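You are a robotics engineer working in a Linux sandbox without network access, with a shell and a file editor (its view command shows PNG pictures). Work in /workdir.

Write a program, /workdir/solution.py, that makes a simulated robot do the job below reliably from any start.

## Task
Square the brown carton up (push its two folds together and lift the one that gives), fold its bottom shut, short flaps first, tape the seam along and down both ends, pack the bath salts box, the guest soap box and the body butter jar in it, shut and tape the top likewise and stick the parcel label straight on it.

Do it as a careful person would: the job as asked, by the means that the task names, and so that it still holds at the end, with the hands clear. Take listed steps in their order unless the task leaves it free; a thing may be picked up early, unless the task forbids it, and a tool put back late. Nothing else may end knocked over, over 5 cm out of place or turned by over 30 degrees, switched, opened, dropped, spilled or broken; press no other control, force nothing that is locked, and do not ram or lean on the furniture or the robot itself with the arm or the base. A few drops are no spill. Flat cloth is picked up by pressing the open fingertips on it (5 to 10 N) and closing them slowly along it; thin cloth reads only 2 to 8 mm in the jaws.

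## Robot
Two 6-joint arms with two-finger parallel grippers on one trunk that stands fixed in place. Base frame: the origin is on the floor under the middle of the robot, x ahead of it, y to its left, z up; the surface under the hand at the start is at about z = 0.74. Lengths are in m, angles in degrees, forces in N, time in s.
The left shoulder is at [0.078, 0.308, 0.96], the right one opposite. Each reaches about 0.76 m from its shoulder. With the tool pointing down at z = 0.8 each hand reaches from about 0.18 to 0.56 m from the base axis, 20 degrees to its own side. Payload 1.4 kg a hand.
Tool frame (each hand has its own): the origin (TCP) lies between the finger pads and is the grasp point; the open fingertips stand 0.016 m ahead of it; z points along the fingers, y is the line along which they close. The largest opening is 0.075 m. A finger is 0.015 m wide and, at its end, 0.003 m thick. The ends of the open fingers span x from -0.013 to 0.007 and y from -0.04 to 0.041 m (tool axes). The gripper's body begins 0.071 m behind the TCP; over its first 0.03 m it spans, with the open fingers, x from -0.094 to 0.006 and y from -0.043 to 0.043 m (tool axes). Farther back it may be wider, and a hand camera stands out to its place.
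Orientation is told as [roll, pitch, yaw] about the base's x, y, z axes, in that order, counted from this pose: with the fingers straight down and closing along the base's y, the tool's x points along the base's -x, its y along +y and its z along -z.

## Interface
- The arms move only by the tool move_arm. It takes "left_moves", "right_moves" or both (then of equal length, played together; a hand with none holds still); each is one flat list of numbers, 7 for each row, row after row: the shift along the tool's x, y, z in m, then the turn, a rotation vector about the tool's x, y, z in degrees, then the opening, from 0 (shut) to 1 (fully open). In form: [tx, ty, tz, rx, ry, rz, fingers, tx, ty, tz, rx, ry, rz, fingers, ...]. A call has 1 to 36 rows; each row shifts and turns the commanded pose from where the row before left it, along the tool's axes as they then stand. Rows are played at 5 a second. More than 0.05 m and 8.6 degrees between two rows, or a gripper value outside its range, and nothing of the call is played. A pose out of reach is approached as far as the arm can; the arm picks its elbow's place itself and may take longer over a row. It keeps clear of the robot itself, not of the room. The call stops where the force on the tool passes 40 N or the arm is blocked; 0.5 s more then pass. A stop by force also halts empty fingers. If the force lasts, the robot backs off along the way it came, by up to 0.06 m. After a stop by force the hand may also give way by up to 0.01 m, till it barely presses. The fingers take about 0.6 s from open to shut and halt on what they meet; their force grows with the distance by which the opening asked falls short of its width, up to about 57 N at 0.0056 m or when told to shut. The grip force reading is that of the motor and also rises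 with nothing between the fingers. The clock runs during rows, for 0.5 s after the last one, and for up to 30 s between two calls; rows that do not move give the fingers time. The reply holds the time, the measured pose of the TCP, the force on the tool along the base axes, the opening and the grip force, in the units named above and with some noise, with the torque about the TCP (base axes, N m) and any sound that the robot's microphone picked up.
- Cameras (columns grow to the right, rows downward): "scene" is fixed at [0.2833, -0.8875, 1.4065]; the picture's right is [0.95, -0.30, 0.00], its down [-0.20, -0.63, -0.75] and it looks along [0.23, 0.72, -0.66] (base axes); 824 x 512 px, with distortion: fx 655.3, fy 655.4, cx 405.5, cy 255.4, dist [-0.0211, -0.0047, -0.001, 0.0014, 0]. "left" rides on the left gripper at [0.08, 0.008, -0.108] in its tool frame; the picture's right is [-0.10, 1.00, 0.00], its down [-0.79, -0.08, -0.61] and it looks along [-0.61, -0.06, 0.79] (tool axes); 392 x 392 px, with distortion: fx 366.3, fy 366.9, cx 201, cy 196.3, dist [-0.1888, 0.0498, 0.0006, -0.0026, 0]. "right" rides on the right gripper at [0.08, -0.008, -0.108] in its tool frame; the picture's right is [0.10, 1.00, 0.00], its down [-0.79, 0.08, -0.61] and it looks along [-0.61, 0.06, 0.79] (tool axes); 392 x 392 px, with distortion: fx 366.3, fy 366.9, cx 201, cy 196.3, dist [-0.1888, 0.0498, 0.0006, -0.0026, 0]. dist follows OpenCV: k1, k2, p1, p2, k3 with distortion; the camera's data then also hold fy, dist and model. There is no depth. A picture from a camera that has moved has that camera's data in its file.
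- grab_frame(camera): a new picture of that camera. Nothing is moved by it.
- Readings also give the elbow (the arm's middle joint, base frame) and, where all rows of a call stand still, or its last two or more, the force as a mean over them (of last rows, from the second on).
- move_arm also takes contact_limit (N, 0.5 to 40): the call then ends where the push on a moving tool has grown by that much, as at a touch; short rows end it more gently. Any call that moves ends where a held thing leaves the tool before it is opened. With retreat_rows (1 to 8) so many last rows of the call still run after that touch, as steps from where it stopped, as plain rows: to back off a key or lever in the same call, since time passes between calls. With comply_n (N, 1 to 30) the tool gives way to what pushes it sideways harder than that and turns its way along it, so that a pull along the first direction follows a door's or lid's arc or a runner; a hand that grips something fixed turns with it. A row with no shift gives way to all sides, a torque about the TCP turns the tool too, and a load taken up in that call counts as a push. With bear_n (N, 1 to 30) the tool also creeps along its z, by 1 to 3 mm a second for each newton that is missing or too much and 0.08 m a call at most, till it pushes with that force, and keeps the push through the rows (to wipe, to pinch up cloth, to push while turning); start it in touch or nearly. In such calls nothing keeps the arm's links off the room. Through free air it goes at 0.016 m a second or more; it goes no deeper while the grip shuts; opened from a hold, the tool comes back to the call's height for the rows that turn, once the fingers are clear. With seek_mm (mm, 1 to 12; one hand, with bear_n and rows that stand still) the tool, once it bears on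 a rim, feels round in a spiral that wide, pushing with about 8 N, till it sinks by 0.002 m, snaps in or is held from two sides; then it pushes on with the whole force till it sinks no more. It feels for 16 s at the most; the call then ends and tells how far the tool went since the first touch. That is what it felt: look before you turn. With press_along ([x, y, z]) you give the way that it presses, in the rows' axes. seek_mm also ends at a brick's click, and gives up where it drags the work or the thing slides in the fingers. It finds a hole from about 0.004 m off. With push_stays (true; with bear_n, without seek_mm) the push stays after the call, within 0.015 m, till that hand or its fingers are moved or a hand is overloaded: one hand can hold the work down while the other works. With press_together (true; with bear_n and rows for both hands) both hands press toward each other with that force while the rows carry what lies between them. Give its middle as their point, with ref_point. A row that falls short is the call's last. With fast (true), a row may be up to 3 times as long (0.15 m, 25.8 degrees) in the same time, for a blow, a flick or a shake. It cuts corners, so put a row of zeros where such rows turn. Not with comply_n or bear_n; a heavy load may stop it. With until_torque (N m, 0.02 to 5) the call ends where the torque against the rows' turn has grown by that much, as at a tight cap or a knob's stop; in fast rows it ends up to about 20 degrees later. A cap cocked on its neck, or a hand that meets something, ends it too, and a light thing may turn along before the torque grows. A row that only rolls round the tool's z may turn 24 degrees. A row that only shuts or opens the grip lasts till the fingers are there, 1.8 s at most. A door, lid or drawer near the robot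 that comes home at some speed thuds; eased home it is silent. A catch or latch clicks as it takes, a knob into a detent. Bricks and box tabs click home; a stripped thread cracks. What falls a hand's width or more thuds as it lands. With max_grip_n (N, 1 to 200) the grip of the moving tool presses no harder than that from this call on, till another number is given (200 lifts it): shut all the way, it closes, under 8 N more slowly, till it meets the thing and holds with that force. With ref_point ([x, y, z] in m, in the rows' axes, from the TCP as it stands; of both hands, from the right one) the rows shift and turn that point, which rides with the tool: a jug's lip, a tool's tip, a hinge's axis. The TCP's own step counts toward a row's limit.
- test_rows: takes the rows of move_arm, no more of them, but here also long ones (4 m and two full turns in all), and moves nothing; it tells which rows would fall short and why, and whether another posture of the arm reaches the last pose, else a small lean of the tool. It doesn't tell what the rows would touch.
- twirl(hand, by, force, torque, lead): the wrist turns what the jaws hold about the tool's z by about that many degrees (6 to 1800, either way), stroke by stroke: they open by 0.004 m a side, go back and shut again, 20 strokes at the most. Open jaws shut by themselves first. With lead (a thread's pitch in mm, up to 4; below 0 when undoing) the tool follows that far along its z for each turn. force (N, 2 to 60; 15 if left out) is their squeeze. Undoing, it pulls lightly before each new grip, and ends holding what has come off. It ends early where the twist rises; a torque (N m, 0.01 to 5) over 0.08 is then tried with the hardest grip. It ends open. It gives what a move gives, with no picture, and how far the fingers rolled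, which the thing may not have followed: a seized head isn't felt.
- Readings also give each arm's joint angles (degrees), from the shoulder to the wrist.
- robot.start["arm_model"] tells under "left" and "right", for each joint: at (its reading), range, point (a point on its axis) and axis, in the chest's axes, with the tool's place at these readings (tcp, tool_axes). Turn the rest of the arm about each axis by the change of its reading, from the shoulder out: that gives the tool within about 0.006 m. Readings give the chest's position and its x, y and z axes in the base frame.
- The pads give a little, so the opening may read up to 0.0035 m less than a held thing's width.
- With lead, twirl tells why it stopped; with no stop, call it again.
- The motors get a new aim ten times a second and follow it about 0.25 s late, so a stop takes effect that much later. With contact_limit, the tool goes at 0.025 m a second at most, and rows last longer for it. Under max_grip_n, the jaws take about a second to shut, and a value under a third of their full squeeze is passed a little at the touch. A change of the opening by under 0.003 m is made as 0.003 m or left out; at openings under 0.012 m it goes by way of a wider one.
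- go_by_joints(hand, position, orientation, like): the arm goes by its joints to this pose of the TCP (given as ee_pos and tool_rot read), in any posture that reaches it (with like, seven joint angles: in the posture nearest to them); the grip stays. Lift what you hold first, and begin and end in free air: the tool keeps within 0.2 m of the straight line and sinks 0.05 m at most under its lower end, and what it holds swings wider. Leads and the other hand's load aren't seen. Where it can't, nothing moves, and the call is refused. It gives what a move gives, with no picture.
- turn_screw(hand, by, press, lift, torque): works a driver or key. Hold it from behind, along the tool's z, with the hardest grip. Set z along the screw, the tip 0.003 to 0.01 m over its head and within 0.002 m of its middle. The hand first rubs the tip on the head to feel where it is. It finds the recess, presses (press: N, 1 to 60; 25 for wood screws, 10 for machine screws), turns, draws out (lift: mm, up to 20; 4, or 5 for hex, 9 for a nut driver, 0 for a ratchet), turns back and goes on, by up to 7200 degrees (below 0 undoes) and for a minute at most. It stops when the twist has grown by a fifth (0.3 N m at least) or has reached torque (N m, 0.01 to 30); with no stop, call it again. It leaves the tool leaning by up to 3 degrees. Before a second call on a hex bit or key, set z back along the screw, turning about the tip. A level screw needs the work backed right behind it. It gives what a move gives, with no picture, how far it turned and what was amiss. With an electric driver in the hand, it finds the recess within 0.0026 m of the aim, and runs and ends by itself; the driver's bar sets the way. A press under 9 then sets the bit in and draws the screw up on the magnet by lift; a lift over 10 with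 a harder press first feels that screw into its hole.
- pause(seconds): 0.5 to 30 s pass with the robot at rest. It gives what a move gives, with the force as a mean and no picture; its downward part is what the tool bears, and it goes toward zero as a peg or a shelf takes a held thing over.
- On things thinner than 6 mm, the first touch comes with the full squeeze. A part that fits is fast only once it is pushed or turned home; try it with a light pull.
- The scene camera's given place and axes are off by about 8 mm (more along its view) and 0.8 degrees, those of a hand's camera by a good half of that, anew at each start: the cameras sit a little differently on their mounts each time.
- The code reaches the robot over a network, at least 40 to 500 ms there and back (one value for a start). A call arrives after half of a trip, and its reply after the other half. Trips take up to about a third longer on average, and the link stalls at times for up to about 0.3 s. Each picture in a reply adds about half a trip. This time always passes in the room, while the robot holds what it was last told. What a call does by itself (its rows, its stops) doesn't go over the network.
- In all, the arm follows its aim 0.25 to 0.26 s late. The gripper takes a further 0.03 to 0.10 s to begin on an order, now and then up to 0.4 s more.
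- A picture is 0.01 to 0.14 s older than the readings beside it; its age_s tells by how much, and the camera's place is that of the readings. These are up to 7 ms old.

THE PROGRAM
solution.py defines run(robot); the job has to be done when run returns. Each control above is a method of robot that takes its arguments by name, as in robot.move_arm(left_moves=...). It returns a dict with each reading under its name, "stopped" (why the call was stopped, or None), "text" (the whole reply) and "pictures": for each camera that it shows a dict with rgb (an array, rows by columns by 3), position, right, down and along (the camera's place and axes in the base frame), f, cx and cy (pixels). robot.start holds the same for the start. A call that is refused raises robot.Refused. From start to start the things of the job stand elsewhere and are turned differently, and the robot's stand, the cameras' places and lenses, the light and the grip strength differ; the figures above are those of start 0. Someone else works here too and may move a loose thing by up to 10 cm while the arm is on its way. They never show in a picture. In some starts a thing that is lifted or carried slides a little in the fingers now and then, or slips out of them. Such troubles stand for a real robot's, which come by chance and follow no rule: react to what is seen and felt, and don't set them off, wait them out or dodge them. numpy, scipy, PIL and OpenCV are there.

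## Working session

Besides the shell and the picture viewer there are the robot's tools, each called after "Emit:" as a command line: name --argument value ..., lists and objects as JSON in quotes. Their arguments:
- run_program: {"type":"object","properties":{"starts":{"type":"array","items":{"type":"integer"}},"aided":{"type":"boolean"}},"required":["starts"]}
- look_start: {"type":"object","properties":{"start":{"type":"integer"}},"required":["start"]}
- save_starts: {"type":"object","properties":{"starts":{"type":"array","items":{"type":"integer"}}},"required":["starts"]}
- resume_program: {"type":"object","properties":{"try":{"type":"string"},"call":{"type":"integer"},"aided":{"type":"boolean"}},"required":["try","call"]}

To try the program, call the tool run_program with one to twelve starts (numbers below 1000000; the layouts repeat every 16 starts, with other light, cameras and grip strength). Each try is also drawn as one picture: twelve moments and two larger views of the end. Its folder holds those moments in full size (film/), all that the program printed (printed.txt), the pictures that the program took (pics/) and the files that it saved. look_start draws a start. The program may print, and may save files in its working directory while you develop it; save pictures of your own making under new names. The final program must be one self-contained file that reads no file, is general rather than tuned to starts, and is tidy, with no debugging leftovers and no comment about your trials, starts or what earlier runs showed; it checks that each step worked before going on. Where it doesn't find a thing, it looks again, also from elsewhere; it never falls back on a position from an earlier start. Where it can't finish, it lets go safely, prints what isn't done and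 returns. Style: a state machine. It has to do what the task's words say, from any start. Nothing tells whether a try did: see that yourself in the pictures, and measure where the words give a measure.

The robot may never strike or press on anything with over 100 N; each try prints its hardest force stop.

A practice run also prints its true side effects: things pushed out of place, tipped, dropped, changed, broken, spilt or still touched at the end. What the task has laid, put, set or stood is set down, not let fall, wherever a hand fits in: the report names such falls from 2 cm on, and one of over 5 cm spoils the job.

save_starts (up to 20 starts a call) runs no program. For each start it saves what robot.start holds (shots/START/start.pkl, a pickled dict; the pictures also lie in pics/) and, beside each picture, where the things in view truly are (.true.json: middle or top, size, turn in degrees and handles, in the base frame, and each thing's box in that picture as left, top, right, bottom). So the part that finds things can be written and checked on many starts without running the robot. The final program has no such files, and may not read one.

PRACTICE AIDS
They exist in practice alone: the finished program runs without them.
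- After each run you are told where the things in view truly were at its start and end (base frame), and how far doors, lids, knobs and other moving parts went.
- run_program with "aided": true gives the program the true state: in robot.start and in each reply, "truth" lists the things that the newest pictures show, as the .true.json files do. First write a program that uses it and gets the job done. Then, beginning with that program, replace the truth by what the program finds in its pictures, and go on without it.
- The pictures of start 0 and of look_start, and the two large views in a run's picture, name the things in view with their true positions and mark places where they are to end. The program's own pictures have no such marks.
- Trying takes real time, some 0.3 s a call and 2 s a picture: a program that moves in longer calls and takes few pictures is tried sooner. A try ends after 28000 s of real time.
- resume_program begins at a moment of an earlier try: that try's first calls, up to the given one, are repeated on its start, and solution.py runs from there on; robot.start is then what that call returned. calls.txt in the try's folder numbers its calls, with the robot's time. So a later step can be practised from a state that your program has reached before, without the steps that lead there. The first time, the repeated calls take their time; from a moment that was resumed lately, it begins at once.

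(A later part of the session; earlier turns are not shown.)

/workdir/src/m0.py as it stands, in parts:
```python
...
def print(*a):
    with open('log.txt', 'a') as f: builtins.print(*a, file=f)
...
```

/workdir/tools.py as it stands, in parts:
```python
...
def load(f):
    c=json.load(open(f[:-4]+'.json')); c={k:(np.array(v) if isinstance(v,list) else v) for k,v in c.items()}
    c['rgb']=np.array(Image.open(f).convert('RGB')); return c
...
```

```bash
cd /workdir && ls && cat src/base0.py src/k0.py src/m0.py && cat b.sh last.sh
```

```text
__pycache__
b.sh
exp
last.sh
lib0.py
mont.py
pics
runs
shots
solution.py
src
start0
tools.py
v
import math
import time

import cv2
import numpy as np
from scipy.optimize import least_squares
from scipy.spatial.transform import Rotation

DOWN = np.diag([-1.0, 1.0, -1.0])
def rot(v): return Rotation.from_rotvec(np.radians(v)).as_matrix()
def rotvec(R): return np.degrees(Rotation.from_matrix(R).as_rotvec())
def rpy(r, p, y): return Rotation.from_euler('xyz', [r, p, y], degrees=True).as_matrix() @ DOWN
def to_rpy(R): return Rotation.from_matrix(R @ DOWN).as_euler('xyz', degrees=True)
UPPER, FORE, FORE_BEND, WRIST, SHOULDER_OUT, SHOULDER_Z = 0.264, 0.2522, 13.76, 0.074, 0.02, 0.96
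TCP_FROM_WRIST = np.array([0.044, 0.0, 0.1663])
LIMITS = np.array([[-148, 173], [-88, 118], [2, 175], [-88, 88], [2, 178], [-118, 118]], float)
def unit(v):
    v = np.asarray(v, float); return v / np.linalg.norm(v)
def joints_for(side, p, R):
    """six joint angles or None"""
    s = 1 if side == 'left' else -1
    w = np.asarray(p) - R @ TCP_FROM_WRIST - [0.06, 0.3 * s, SHOULDER_Z]
    az = math.atan2(w[1], w[0])
    out = np.array([math.cos(az), math.sin(az), 0]); lat = np.array([-out[1], out[0], 0])
    z = R[:, 2]
    pitch = math.atan2(z @ out, z[2]) % (2 * math.pi)
    swing = math.degrees(math.asin(np.clip(z @ lat, -1, 1)))
    r = w @ out - SHOULDER_OUT - WRIST * math.sin(pitch); h = w[2] - WRIST * math.cos(pitch)
    c = (r * r + h * h - UPPER ** 2 - FORE ** 2) / (2 * UPPER * FORE)
    if abs(c) > 1: return None
    bend = math.acos(c)
    sh = math.atan2(r, h) - math.atan2(FORE * math.sin(bend), UPPER + FORE * c)
    q2 = math.degrees(sh); q3 = math.degrees(bend) + FORE_BEND
    y0 = unit(lat - z * (z @ lat)); x0 = np.cross(y0, z)
    roll = math.degrees(math.atan2(R[:, 0] @ y0, R[:, 0] @ x0))
    return np.array([-s * math.degrees(az), q2, q3, math.degrees(pitch) - q2 - q3, 90 + s * swing, -s * roll])
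def margin(side, p, R):
    q = joints_for(side, p, R)
    if q is None: return -99.0
    m = np.minimum(q - LIMITS[:, 0], LIMITS[:, 1] - q); m[2] = min(q[2] - FORE_BEND - 8, 175 - q[2])
    return float(m.min())
np.set_printoptions(precision=4, suppress=True, linewidth=200)
def I(a): return '('+','.join(str(int(round(x))) for x in a)+')'
class Arm:
    def __init__(s, side, r):
        s.side = side; s.p, s.R = np.zeros(3), np.eye(3); s.read(r); s.cp, s.cR, s.g = s.p.copy(), s.R.copy(), 1.0
    def read(s, r):
        h = s.side
        if h + '_ee_pos' not in r: return
        s.p = np.array(r[h + '_ee_pos']); s.R = rpy(*r[h + '_tool_rot']); s.f = np.array(r[h + '_wrist_force'])
        s.tq = np.array(r[h + '_torque']); s.width = r[h + '_gripper_width']; s.gf = r[h + '_grip_force']; s.q = r[h + '_joint angles']
    def __repr__(s):
        return f'{s.side[0].upper()} p{I(s.p*1000)} e{I((s.p-s.cp)*1000)} eR{I(rotvec(s.R@s.cR.T))} f{I(s.f)} w{s.width*1000:.0f}'
class Bot:
    def __init__(s, robot):
        s.robot = robot; r = robot.start; s.last = r; s.n = 0
        s.L, s.R = Arm('left', r), Arm('right', r); s.truth = {}
        s.take(r)
    def take(s, r):
        s.L.read(r); s.R.read(r); s.last = r
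        for t in r.get('truth', []): s.truth[t['name']] = t
        return r
    def grab(s, cam):
        s.n += 1
        return s.take(s.robot.grab_frame(camera=cam))['pictures'][cam]
    def go(s, L=None, R=None, step=0.035, ang=7, quiet=False, **kw):
        """L, R: lists of (p, R, g) way points; None keeps"""
        jobs = [(a, list(w) if isinstance(w, list) else [w]) for a, w in ((s.L, L), (s.R, R)) if w is not None]
        poses = {a.side: [(a.cp, a.cR, a.g)] for a, _ in jobs}
        for k in range(len(jobs[0][1])):
            n = 1; ends = {}
            for a, w in jobs:
                p0, R0, g0 = poses[a.side][-1]; e = tuple(w[k]) + (None,) * (3 - len(w[k]))
                e = (p0 if e[0] is None else np.array(e[0], float), R0 if e[1] is None else e[1], g0 if e[2] is None else e[2]); ends[a.side] = e
                n = max(n, math.ceil(np.linalg.norm(e[0] - p0) / step), math.ceil(np.linalg.norm(rotvec(R0.T @ e[1])) / ang))
            for a, w in jobs:
                p0, R0, g0 = poses[a.side][-1]; p1, R1, g1 = ends[a.side]; rv = rotvec(R0.T @ R1)
                poses[a.side] += [(p0 + (p1 - p0) * i / n, R0 @ rot(rv * i / n), g1) for i in range(1, n + 1)]
        N = len(poses[jobs[0][0].side]) - 1
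        for a, _ in jobs:
            m = min(margin(a.side, p, R_) for p, R_, g in poses[a.side][1:])
            if m < 1: print('  !! margin', a.side, round(m))
            hits = {}; B = boxes_from_truth(s.truth)
            for p, R_, g in poses[a.side][1:]:
                for k, d in near(p, R_, g, B, 0.006).items(): hits[k] = min(hits.get(k, 1), round(d * 1000))
            if hits: print('  !! near', a.side, hits)
        for i0 in range(0, N, 36):
            args = {}
            for a, _ in jobs:
                P = poses[a.side]; rows = []
                for i in range(i0, min(N, i0 + 36)):
                    rows += [*(P[i][1].T @ (P[i + 1][0] - P[i][0])), *rotvec(P[i][1].T @ P[i + 1][1]), P[i + 1][2]]
                args[a.side + '_moves'] = [float(x) for x in rows]
            s.n += 1
            r = s.take(s.robot.move_arm(**args, **kw))
            short = 'out of reach' in r['text']
            for a, _ in jobs:
                a.cp, a.cR, a.g = poses[a.side][min(N, i0 + 36)]
            if not quiet:
                extra = [l for l in r['text'].split('\n') if not l.startswith(('time', 'left_', 'right_', 'chest', 'left joints', 'right joints', 'stops so far'))]
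                print(f'#{s.n} t{r["time"]}', *[a for a, _ in jobs], r['stopped'] or '', extra or '')
            if r['stopped'] or short:
                for a, _ in jobs: a.cp, a.cR = a.p.copy(), a.R.copy()
                return False
        return True
    def mark(s, name, **kw):
        import pickle
        st = dict(kw, truth=s.truth, n=s.n, cmd={a.side: (a.cp, a.cR, a.g) for a in (s.L, s.R)})
        pickle.dump(st, open(f'mark_{name}.pkl', 'wb')); print('MARK', name, s.n)
    def restore(s, hexed):
        import pickle
        st = pickle.loads(bytes.fromhex(hexed)); s.truth = {**st['truth'], **s.truth}; s.n = st['n']
        for a in (s.L, s.R): a.cp, a.cR, a.g = st['cmd'][a.side]
        return st
    def wait(s, t):
        s.n += 1; s.take(s.robot.pause(seconds=t))
    def look(s):
        s.grab('scene'); s.carton()
    def carton(s):
        T = s.truth
        out = []
        for n, t in T.items():
            if n.startswith('brown carton ') and 'now' in t: out.append(f"{''.join(w[0] for w in n.split()[2:])}={t['now']:.0f}")
        c = T.get('brown carton', {})
        print('   carton', I(np.array(c.get('centre',[0]))*1000), c.get('yaw'), c.get('tilt'), ' '.join(o for o in sorted(out) if not o.endswith(('=0','=-0'))))
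def aim(z, y=None, x=None):
    """tool axes from finger direction and a closing direction (or the tool's x)"""
    z = unit(z)
    if y is None: y = np.cross(z, x)
    y = unit(np.asarray(y, float) - z * (z @ y)); return np.column_stack([np.cross(y, z), y, z])
import builtins
def print(*a):
    with open('log.txt', 'a') as f: builtins.print(*a, file=f)
Z = np.array([0, 0, 1.0])
def tcp(tip, R, off=(0, 0, 0.016)): return np.asarray(tip, float) - R @ np.asarray(off, float)
def hv(deg): return np.array([math.cos(math.radians(deg)), math.sin(math.radians(deg)), 0])
def sind(a): return math.sin(math.radians(a))
def cosd(a): return math.cos(math.radians(a))
#!/bin/bash
# b.sh [-m runs/NNN/mark_x.pkl] files
cd /workdir; H="MARK=None"
if [ "$1" = -m ]; then H="MARK='$(python3 -c "print(open('$2','rb').read().hex())")'"; shift; shift; fi
(cat src/base0.py src/k0.py src/m0.py src/c0.py; echo "$H"; cat "$@") > solution.py; python3 -m py_compile solution.py
cat src/base0.py src/k0.py src/m0.py src/c0.py | grep -v -e '^import builtins' -e '^def print' -e "open('log.txt'" > lib0.py
#!/bin/bash
# last.sh cam cols scale [sed-range]
cd /workdir; d=$(ls -d runs/* | tail -1); cat $d/log.txt | sed -e "s/\['stops so far[^]]*\]//" -e 's/  */ /g' | cut -c1-${W:-220}; tail -5 $d/printed.txt | cut -c1-200
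[ -n "$1" ] && ./mont.py v/a.png $2 $3 $(ls $d/pics/*$1.png | sed -n "${4:-2,\$p}")
```

```bash
cd /workdir && cat src/c0.py exp/sq.py tools.py mont.py; ls exp runs; nproc; free -g
```

```text
def hand_points(g):
    """points on the hand in tool axes: (fingers, rest)"""
    h = 0.0375 * g
    fin = [(x, s * (h + t), z) for s in (-1, 1) for z, t, x0 in ((0.016, 0.003, -0.008), (-0.005, 0.010, -0.027), (-0.03, 0.019, -0.05), (-0.055, 0.028, -0.07)) for x in (0.006, x0)]
    fin += [(-0.094, s * (h + 0.012), -0.056) for s in (-1, 1)]
    rest = [(x, y, z) for x in (0.006, -0.044, -0.094) for y in (-0.045, 0, 0.045) for z in (-0.06, -0.09)]
    rest += [(-0.044 + 0.032 * math.cos(a), 0.032 * math.sin(a), z) for a in np.arange(6) * math.pi / 3 for z in (-0.12, -0.16, -0.2)]
    cam = [(0.093 + dx, dy, -0.124 + dz) for dx, dz in ((0.017, 0), (-0.017, 0), (0, 0.017), (0, -0.017)) for dy in (-0.018, 0.018)] + [(x, 0, -0.12) for x in (0.01, 0.03, 0.055)]
    return np.array(fin), np.array(rest), np.array(cam)
def box_dist(P, box):
    c, A, half = box
    d = np.abs((P - c) @ A) - half
    return np.linalg.norm(np.maximum(d, 0), axis=-1) + np.minimum(d.max(-1), 0)
def boxes_from_truth(T):
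    out = {}
    for n, t in T.items():
        if 'size' in t and 'centre' in t and not n.startswith('brown') and t['centre'][2] > 0.73:
            c, A, h = np.array(t['centre']), rot([0, 0, t['yaw']]), np.array(t['size']) / 2
            if n == 'blue tape gun':
                out['roll'] = (c + A @ [0.024, 0.007, 0], A, np.array([0.05, 0.05, 0.029])); out['handle'] = (c + A @ [-0.094, -0.017, 0], A, np.array([0.06, 0.014, 0.018]))
                out['roller'] = (c + A @ [0.13, -0.04, 0], A, np.array([0.023, 0.023, 0.029]))
            elif n == 'carton leaflet':
                B = A @ rot([-20, 0, 0]); out['leaflet'] = (c + A @ [0, -0.048, 0], B, np.array([0.21, 0.003, 0.141]))
            else: out[n.split()[-1] + n[0]] = (c, A, h)
    return out
def near(p, R, g, boxes, limit=0.012):
    out = {}
    for part, P in zip(('fin', 'body', 'cam'), hand_points(g)):
        P = p + P @ R.T
        for n, bx in boxes.items():
            d = box_dist(P, bx).min()
            if d < limit: out[part + '-' + n] = d
        if part != 'fin' and P[:, 2].min() < 0.74 + limit: out[part + '-table'] = P[:, 2].min() - 0.74
    return out
def square(b):
    c=b.truth['brown carton']; u=hv(c['yaw']); v=np.cross(Z,u); O=np.array(c['centre'])-0.12*u-0.02*v; O[2]=0.74
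    RL=aim(-Z+0.55*u+0.45*v,-u)
    RR=aim(-Z-0.15*u+0.35*v,x=-u)
    F=O+0.41*u; H=O+0.24*u-0.015*u
    pl=O-0.010*u
    off=(0.006,0,0.016)
    b.go(L=(tcp(pl+0.12*Z,RL),RL,0),R=(tcp(F+0.015*u+0.12*Z,RR,off),RR,0),quiet=True)
    b.go(L=(tcp(pl+0.02*Z,RL),),R=(tcp(F+0.015*u+0.02*Z,RR,off),),quiet=True)
    b.go(L=(tcp(pl-0.012*Z,RL),),R=(tcp(F+0.015*u+0.001*Z,RR,off),),step=0.006,quiet=True)
    b.go(R=(tcp(F-0.03*u+0.001*Z,RR,off),),step=0.006,quiet=True)
    b.go(L=(tcp(pl-0.012*Z+0.018*u,RL),),R=(tcp(F-0.10*u+0.035*Z-0.012*v,RR,off),),step=0.006)
    b.go(L=(tcp(pl-0.005*Z,RL),),R=(tcp(F-0.06*u+0.05*Z,RR,off),),step=0.01)
    b.look()
    for a in (30,45,60,72):
        R=aim(-Z-(0.15-a/200)*u+(0.35+a/300)*v,x=-u)
        b.go(R=(tcp(H-0.015*u+0.17*(cosd(a)*u+sind(a)*Z)-(0.005+a*0.0002)*Z,R,off),R),step=0.01)
        b.look()
    b.go(L=[(None,)]);b.mark('open',O=O,u=u,v=v,H=H)
def overbend(b,O,u,v,H):
    b.go(L=[(b.L.cp-0.015*u+0.06*Z,),(b.L.cp-0.15*u+0.2*Z-0.05*v,)])
    b.look()
    off=(0.006,0,0.016)
    for a in (85,100,113):
        R=aim(-Z+0.2*u+0.6*v,x=-u)
        b.go(R=(tcp(H-0.008*u+0.17*(cosd(a)*u+sind(a)*Z)-0.021*Z,R,off),R),step=0.01)
        b.look()
    b.wait(1)
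    b.go(R=(b.R.cp+0.09*u+0.03*Z,),step=0.015)
    b.look()
    b.wait(10); b.look()
    b.mark('square')
def overbend(b,O,u,v,H,top=(110,125)):
    off=(0.006,0,0.016)
    R=aim(-Z+0.25*u+0.6*v,x=-u)
    def arc(a,dz=0.024,du=0.012): return (tcp(H-du*u+0.17*(cosd(a)*u+sind(a)*Z)-dz*Z,R,off),R)
    RL=aim(-Z+0.75*u+0.45*v,-u)
    b.go(L=(tcp(O-0.003*u,RL),RL),R=arc(82),step=0.01); b.look()
    b.go(R=arc(94),step=0.01); b.look()
    b.go(L=[(b.L.cp-0.03*u+0.04*Z,),(b.L.cp-0.2*u+0.2*Z-0.05*v,)],quiet=True)
    b.look()
    for a in top:
        b.go(R=arc(a),step=0.01); b.look()
    b.mark('over',O=O,u=u,v=v,H=H)
    b.go(R=[arc(110,0.015),arc(95,0.005,0)],step=0.015); b.look()
    b.go(R=(b.R.cp+0.06*u+0.03*Z,),step=0.015)
    b.look()
    b.wait(10); b.look()
    b.mark('square')
from lib0 import *
import json,glob,os,pickle
from PIL import Image, ImageDraw
def load(f):
    c=json.load(open(f[:-4]+'.json')); c={k:(np.array(v) if isinstance(v,list) else v) for k,v in c.items()}
    c['rgb']=np.array(Image.open(f).convert('RGB')); return c
def proj(c,P):
    d=np.asarray(P,float)-c['position']; z=d@c['along']; x=d@c['right']/z; y=d@c['down']/z
    k1,k2,p1,p2,k3=c['dist']; r2=x*x+y*y; s=1+k1*r2+k2*r2*r2
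    return np.stack([c['cx']+c['f']*(x*s+2*p1*x*y+p2*(r2+2*x*x)), c['cy']+c['fy']*(y*s+p1*(r2+2*y*y)+2*p2*x*y)],-1)
def rect(c,o,u,v,ur,vr,res=0.0004,grid=0.02):
    a=np.arange(ur[0],ur[1],res); b=np.arange(vr[0],vr[1],res)
    P=np.asarray(o)+a[None,:,None]*np.asarray(u)+b[:,None,None]*np.asarray(v)
    m=proj(c,P).astype(np.float32); im=cv2.remap(c['rgb'],m[...,0],m[...,1],cv2.INTER_CUBIC)
    if grid:
        for t in np.arange(math.ceil(ur[0]/grid),ur[1]/grid):
            x=int((t*grid-ur[0])/res); im[::4,min(x,im.shape[1]-1)]=(255,255,0) if t else (255,0,0); cv2.putText(im,f'{t*grid*100:.0f}',(x+2,12),0,0.4,(0,255,255))
        for t in np.arange(math.ceil(vr[0]/grid),vr[1]/grid):
            y=int((t*grid-vr[0])/res); im[min(y,im.shape[0]-1),::4]=(255,255,0) if t else (255,0,0); cv2.putText(im,f'{t*grid*100:.0f}',(2,y-2),0,0.4,(0,255,255))
    return im
def save(im,f='v/a.png'): Image.fromarray(im).save(f)
#!/usr/bin/env python3
"""mont.py out cols scale files... : montage with labels"""
import sys,os
from PIL import Image,ImageDraw
out,cols,sc=sys.argv[1],int(sys.argv[2]),float(sys.argv[3]); fs=sys.argv[4:]
ims=[Image.open(f).convert('RGB') for f in fs]
H=int(max(i.height for i in ims)*sc)
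ims=[i.resize((int(i.width*H/i.height),H),Image.LANCZOS) for i in ims]
rows=[list(range(k,min(k+cols,len(ims)))) for k in range(0,len(ims),cols)]
W=max(sum(ims[k].width for k in r) for r in rows)
M=Image.new('RGB',(W,H*len(rows)))
for y,r in enumerate(rows):
    x=0
    for k in r:
        M.paste(ims[k],(x,y*H)); d=ImageDraw.Draw(M); d.rectangle((x,y*H,x+90,y*H+12),fill='black'); d.text((x+2,y*H),os.path.basename(fs[k])[:-4],fill='yellow'); x+=ims[k].width
M.save(out)
exp:
e1.py
e2.py
e3.py
e4.py
sq.py

runs:
002_start5
003_start5
004_start5
005_start0
006_start8
007_start8
008_start8
009_start8
010_start8
011_start8
012_start8
013_start8
2
               total        used        free      shared  buff/cache   available
Mem:               3           0           3           0           0           3
Swap:              0           0           0
```

View /workdir/start0/pics/000_scene.png

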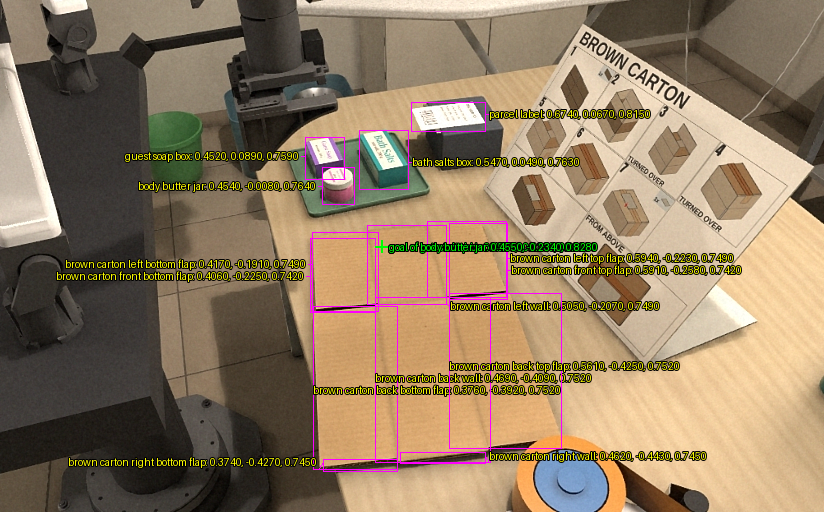

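```bash
cd /workdir && ls runs/013_start8 runs/013_start8/pics; cat runs/013_start8/log.txt | cut -c1-200; python3 -c "
import json
T=json.load(open('shots/8/pics/000_scene.true.json'))
for t in (T if isinstance(T,list) else T.get('things',T)): print(t)
" | cut -c1-330; ls pics | head
```

```text
runs/013_start8:
calls.txt
film
film.png
log.txt
mark_over.pkl
mark_square.pkl
pics
printed.txt
solution.py

runs/013_start8/pics:
023_scene.json
023_scene.png
025_scene.json
025_scene.png
027_scene.json
027_scene.png
029_scene.json
029_scene.png
031_scene.json
031_scene.png
033_scene.json
033_scene.png
035_scene.json
035_scene.png
038_scene.json
038_scene.png
  !! near left {'body-jarb': -1}
#17 t26.2 L p(470,-50,753) e(9,6,1) eR(2,-1,2) f(1,2,1) w0 R p(474,-309,905) e(12,-2,6) eR(0,-3,0) f(5,-3,0) w0  
   carton (495,-176,742) -88.0 0 bw=90 lw=90 rw=90
#19 t28.2 R p(469,-282,903) e(8,-10,3) eR(-2,-2,-1) f(-1,-5,1) w0  
   carton (493,-178,742) -89.0 0 bw=81 lw=99 rw=99
   carton (491,-172,742) -89.0 0 bw=80 lw=100 rw=100
#23 t33.4 R p(463,-225,891) e(2,-1,0) eR(0,-1,1) f(-6,-3,-2) w0  
   carton (494,-135,742) -93.0 0 bw=76 lbf=1 lw=104 rw=104
#25 t35.6 R p(459,-190,868) e(-1,-4,-2) eR(-1,0,0) f(-5,-5,2) w0  
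   carton (487,-142,744) -96.0 1 btf=-1 bw=55 fbf=1 lbf=2 ltf=5 lw=125 rw=125
MARK over 26
#27 t38.4 R p(466,-282,916) e(4,-2,-3) eR(0,-1,-1) f(0,0,-4) w0  
   carton (486,-143,742) -96.0 0 btf=-1 bw=94 fbf=1 lbf=1 ltf=1 lw=86 rw=86
#29 t40.6 R p(467,-341,947) e(4,-1,-2) eR(0,-1,-1) f(1,0,-4) w0  
   carton (486,-143,742) -96.0 0 btf=-1 bw=122 fbf=1 lbf=1 ltf=1 lw=58 rw=58
   carton (486,-143,742) -96.0 0 btf=-1 bw=122 fbf=1 lbf=1 ltf=1 lw=58 rw=58
MARK square 32
{'name': 'brown carton', 'centre': [0.489, -0.187, 0.742], 'size': [0.24, 0.101, 0.004], 'yaw': -89.0, 'tilt': 0, 'foot_top_z': [0.74, 0.743]}
{'name': 'bath salts box', 'centre': [0.554, 0.103, 0.763], 'size': [0.12, 0.052, 0.038], 'yaw': -86.0, 'tilt': 0, 'foot_top_z': [0.744, 0.782], 'box': [310, 87, 373, 157]}
{'name': 'brown carton inside', 'top': [0.445, -0.187, 0.828], 'size': [0.228, 0.158], 'yaw': -89.0}
{'name': 'guest soap box', 'centre': [0.457, 0.139, 0.759], 'size': [0.078, 0.05, 0.03], 'yaw': -86.0, 'tilt': 0, 'foot_top_z': [0.744, 0.774], 'box': [263, 104, 304, 148]}
{'name': 'body butter jar', 'centre': [0.463, 0.042, 0.764], 'size': [0.05, 0.05, 0.04], 'yaw': -86.0, 'tilt': 0, 'foot_top_z': [0.744, 0.784], 'box': [291, 143, 322, 181]}
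{'name': 'parcel label', 'centre': [0.664, 0.054, 0.815], 'size': [0.076, 0.114, 0.0], 'yaw': -90.0, 'tilt': 0, 'foot_top_z': [0.814, 0.816], 'box': [372, 68, 456, 118]}
{'name': 'brown carton left bottom flap', 'centre': [0.399, -0.153, 0.749], 'handles': [[0.364, -0.181, 0.75]], 'moves': 'turns', 'axis': [0.02, -1.0, 0.03], 'pivot': [0.442, -0.152, 0.749], 'now': 0.0, 'shut_open': [90.0, 0.0], 'box': [271, 223, 376, 329]}
{'name': 'brown carton front bottom flap', 'centre': [0.395, -0.188, 0.742], 'handles': [[0.36, -0.15, 0.742]], 'moves': 'turns', 'axis': [-0.02, 1.0, 0.0], 'pivot': [0.438, -0.187, 0.742], 'now': 0.0, 'shut_open': [90.0, 0.0], 'box': [270, 247, 374, 374]}
{'name': 'brown carton left wall', 'centre': [0.488, -0.151, 0.749], 'moves': 'turns', 'axis': [-1.0, -0.02, 0.0], 'pivot': [0.49, -0.236, 0.75], 'now': 2.0, 'shut_open': [90.0, 0.0], 'box': [323, 199, 436, 302]}
{'name': 'brown carton back bottom flap', 'centre': [0.398, -0.358, 0.752], 'handles': [[0.364, -0.398, 0.752]], 'moves': 'turns', 'axis': [0.02, -1.0, 0.0], 'pivot': [0.442, -0.357, 0.752], 'now': 0.0, 'shut_open': [90.0, 0.0], 'box': [319, 305, 471, 485]}
{'name': 'brown carton right bottom flap', 'centre': [0.403, -0.393, 0.745], 'handles': [[0.368, -0.366, 0.744]], 'moves': 'turns', 'axis': [-0.02, 1.0, -0.03], 'pivot': [0.446, -0.392, 0.745], 'now': -0.0, 'shut_open': [90.0, 0.0], 'box': [411, 450, 471, 485]}
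{'name': 'brown carton back wall', 'centre': [0.492, -0.356, 0.752], 'moves': 'turns', 'axis': [-1.0, -0.02, 0.0], 'pivot': [0.494, -0.476, 0.75], 'now': 178.0, 'shut_open': [90.0, 0.0], 'box': [374, 273, 542, 452]}
{'name': 'brown carton left top flap', 'centre': [0.578, -0.15, 0.749], 'handles': [[0.613, -0.149, 0.749]], 'moves': 'turns', 'axis': [-0.02, 1.0, -0.03], 'pivot': [0.535, -0.151, 0.749], 'now': 0.0, 'shut_open': [90.0, 0.0], 'box': [379, 179, 485, 273]}
{'name': 'brown carton front top flap', 'centre': [0.583, -0.185, 0.742], 'handles': [[0.618, -0.184, 0.742]], 'moves': 'turns', 'axis': [0.02, -1.0, 0.0], 'pivot': [0.54, -0.186, 0.742], 'now': 0.0, 'shut_open': [90.0, 0.0], 'box': [428, 180, 487, 274]}
{'name': 'brown carton right wall', 'centre': [0.493, -0.392, 0.745], 'moves': 'turns', 'axis': [-1.0, -0.02, 0.0], 'pivot': [0.491, -0.307, 0.743], 'now': 2.0, 'shut_open': [90.0, 0.0], 'box': [475, 414, 539, 452]}
{'name': 'brown carton back top flap', 'centre': [0.586, -0.355, 0.752], 'handles': [[0.621, -0.354, 0.752]], 'moves': 'turns', 'axis': [-0.02, 1.0, 0.0], 'pivot': [0.543, -0.355, 0.752], 'now': 0.0, 'shut_open': [90.0, 0.0], 'box': [440, 250, 594, 408]}
```

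```bash
cd /workdir && ls runs/00[2-5]*/pics | head -70; ls v; cat exp/e2.py | head -40
```

```text
runs/002_start5/pics:
000_left.json
000_left.png
000_right.json
000_right.png
000_scene.json
000_scene.png

runs/003_start5/pics:
000_left.json
000_left.png
000_right.json
000_right.png
000_scene.json
000_scene.png
003_right.json
003_right.png
006_right.json
006_right.png
009_right.json
009_right.png
013_right.json
013_right.png
016_right.json
016_right.png
020_right.json
020_right.png
023_right.json
023_right.png

runs/004_start5/pics:
000_left.json
000_left.png
000_right.json
000_right.png
000_scene.json
000_scene.png
007_right.json
007_right.png
010_right.json
010_right.png
013_right.json
013_right.png
017_right.json
017_right.png
020_right.json
020_right.png
024_right.json
024_right.png
027_right.json
027_right.png
031_right.json
031_right.png

runs/005_start0/pics:
000_left.json
000_left.png
000_right.json
000_right.png
000_scene.json
000_scene.png
003_scene.json
003_scene.png
006_scene.json
006_scene.png
009_scene.json
009_scene.png
013_scene.json
013_scene.png
016_scene.json
a.png
b.png
board.png
m0.png
m1.png
def run(robot):
    b=Bot(robot)
    for i in range(3): b.go(R=(None,))
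    for tgt,o in [([0.42,-0.5,0.95],(0,0,0)),([0.50,-0.56,0.88],(0,0,0)),([0.53,-0.56,0.83],(0,-10,0)),([0.5,-0.56,0.85],(0,15,0)),([0.40,-0.58,0.85],(0,15,0)),([0.56,-0.52,0.84],(0,-35,0)),([0.60,-0.52,0.83],(-30,-35,0)),([0.56,-0.45,0.84],(0,-20,-60))]:
        b.go(R=(tgt,rpy(*o)))
        b.go(R=(None,))
        b.grab('right')
    print(b.truth.get('blue tape gun'))
```

```bash
cd /workdir && ./mont.py v/a.png 3 1.25 runs/004_start5/pics/0{07,10,13,24,27,31}_right.png
```

```text
(no output)
```

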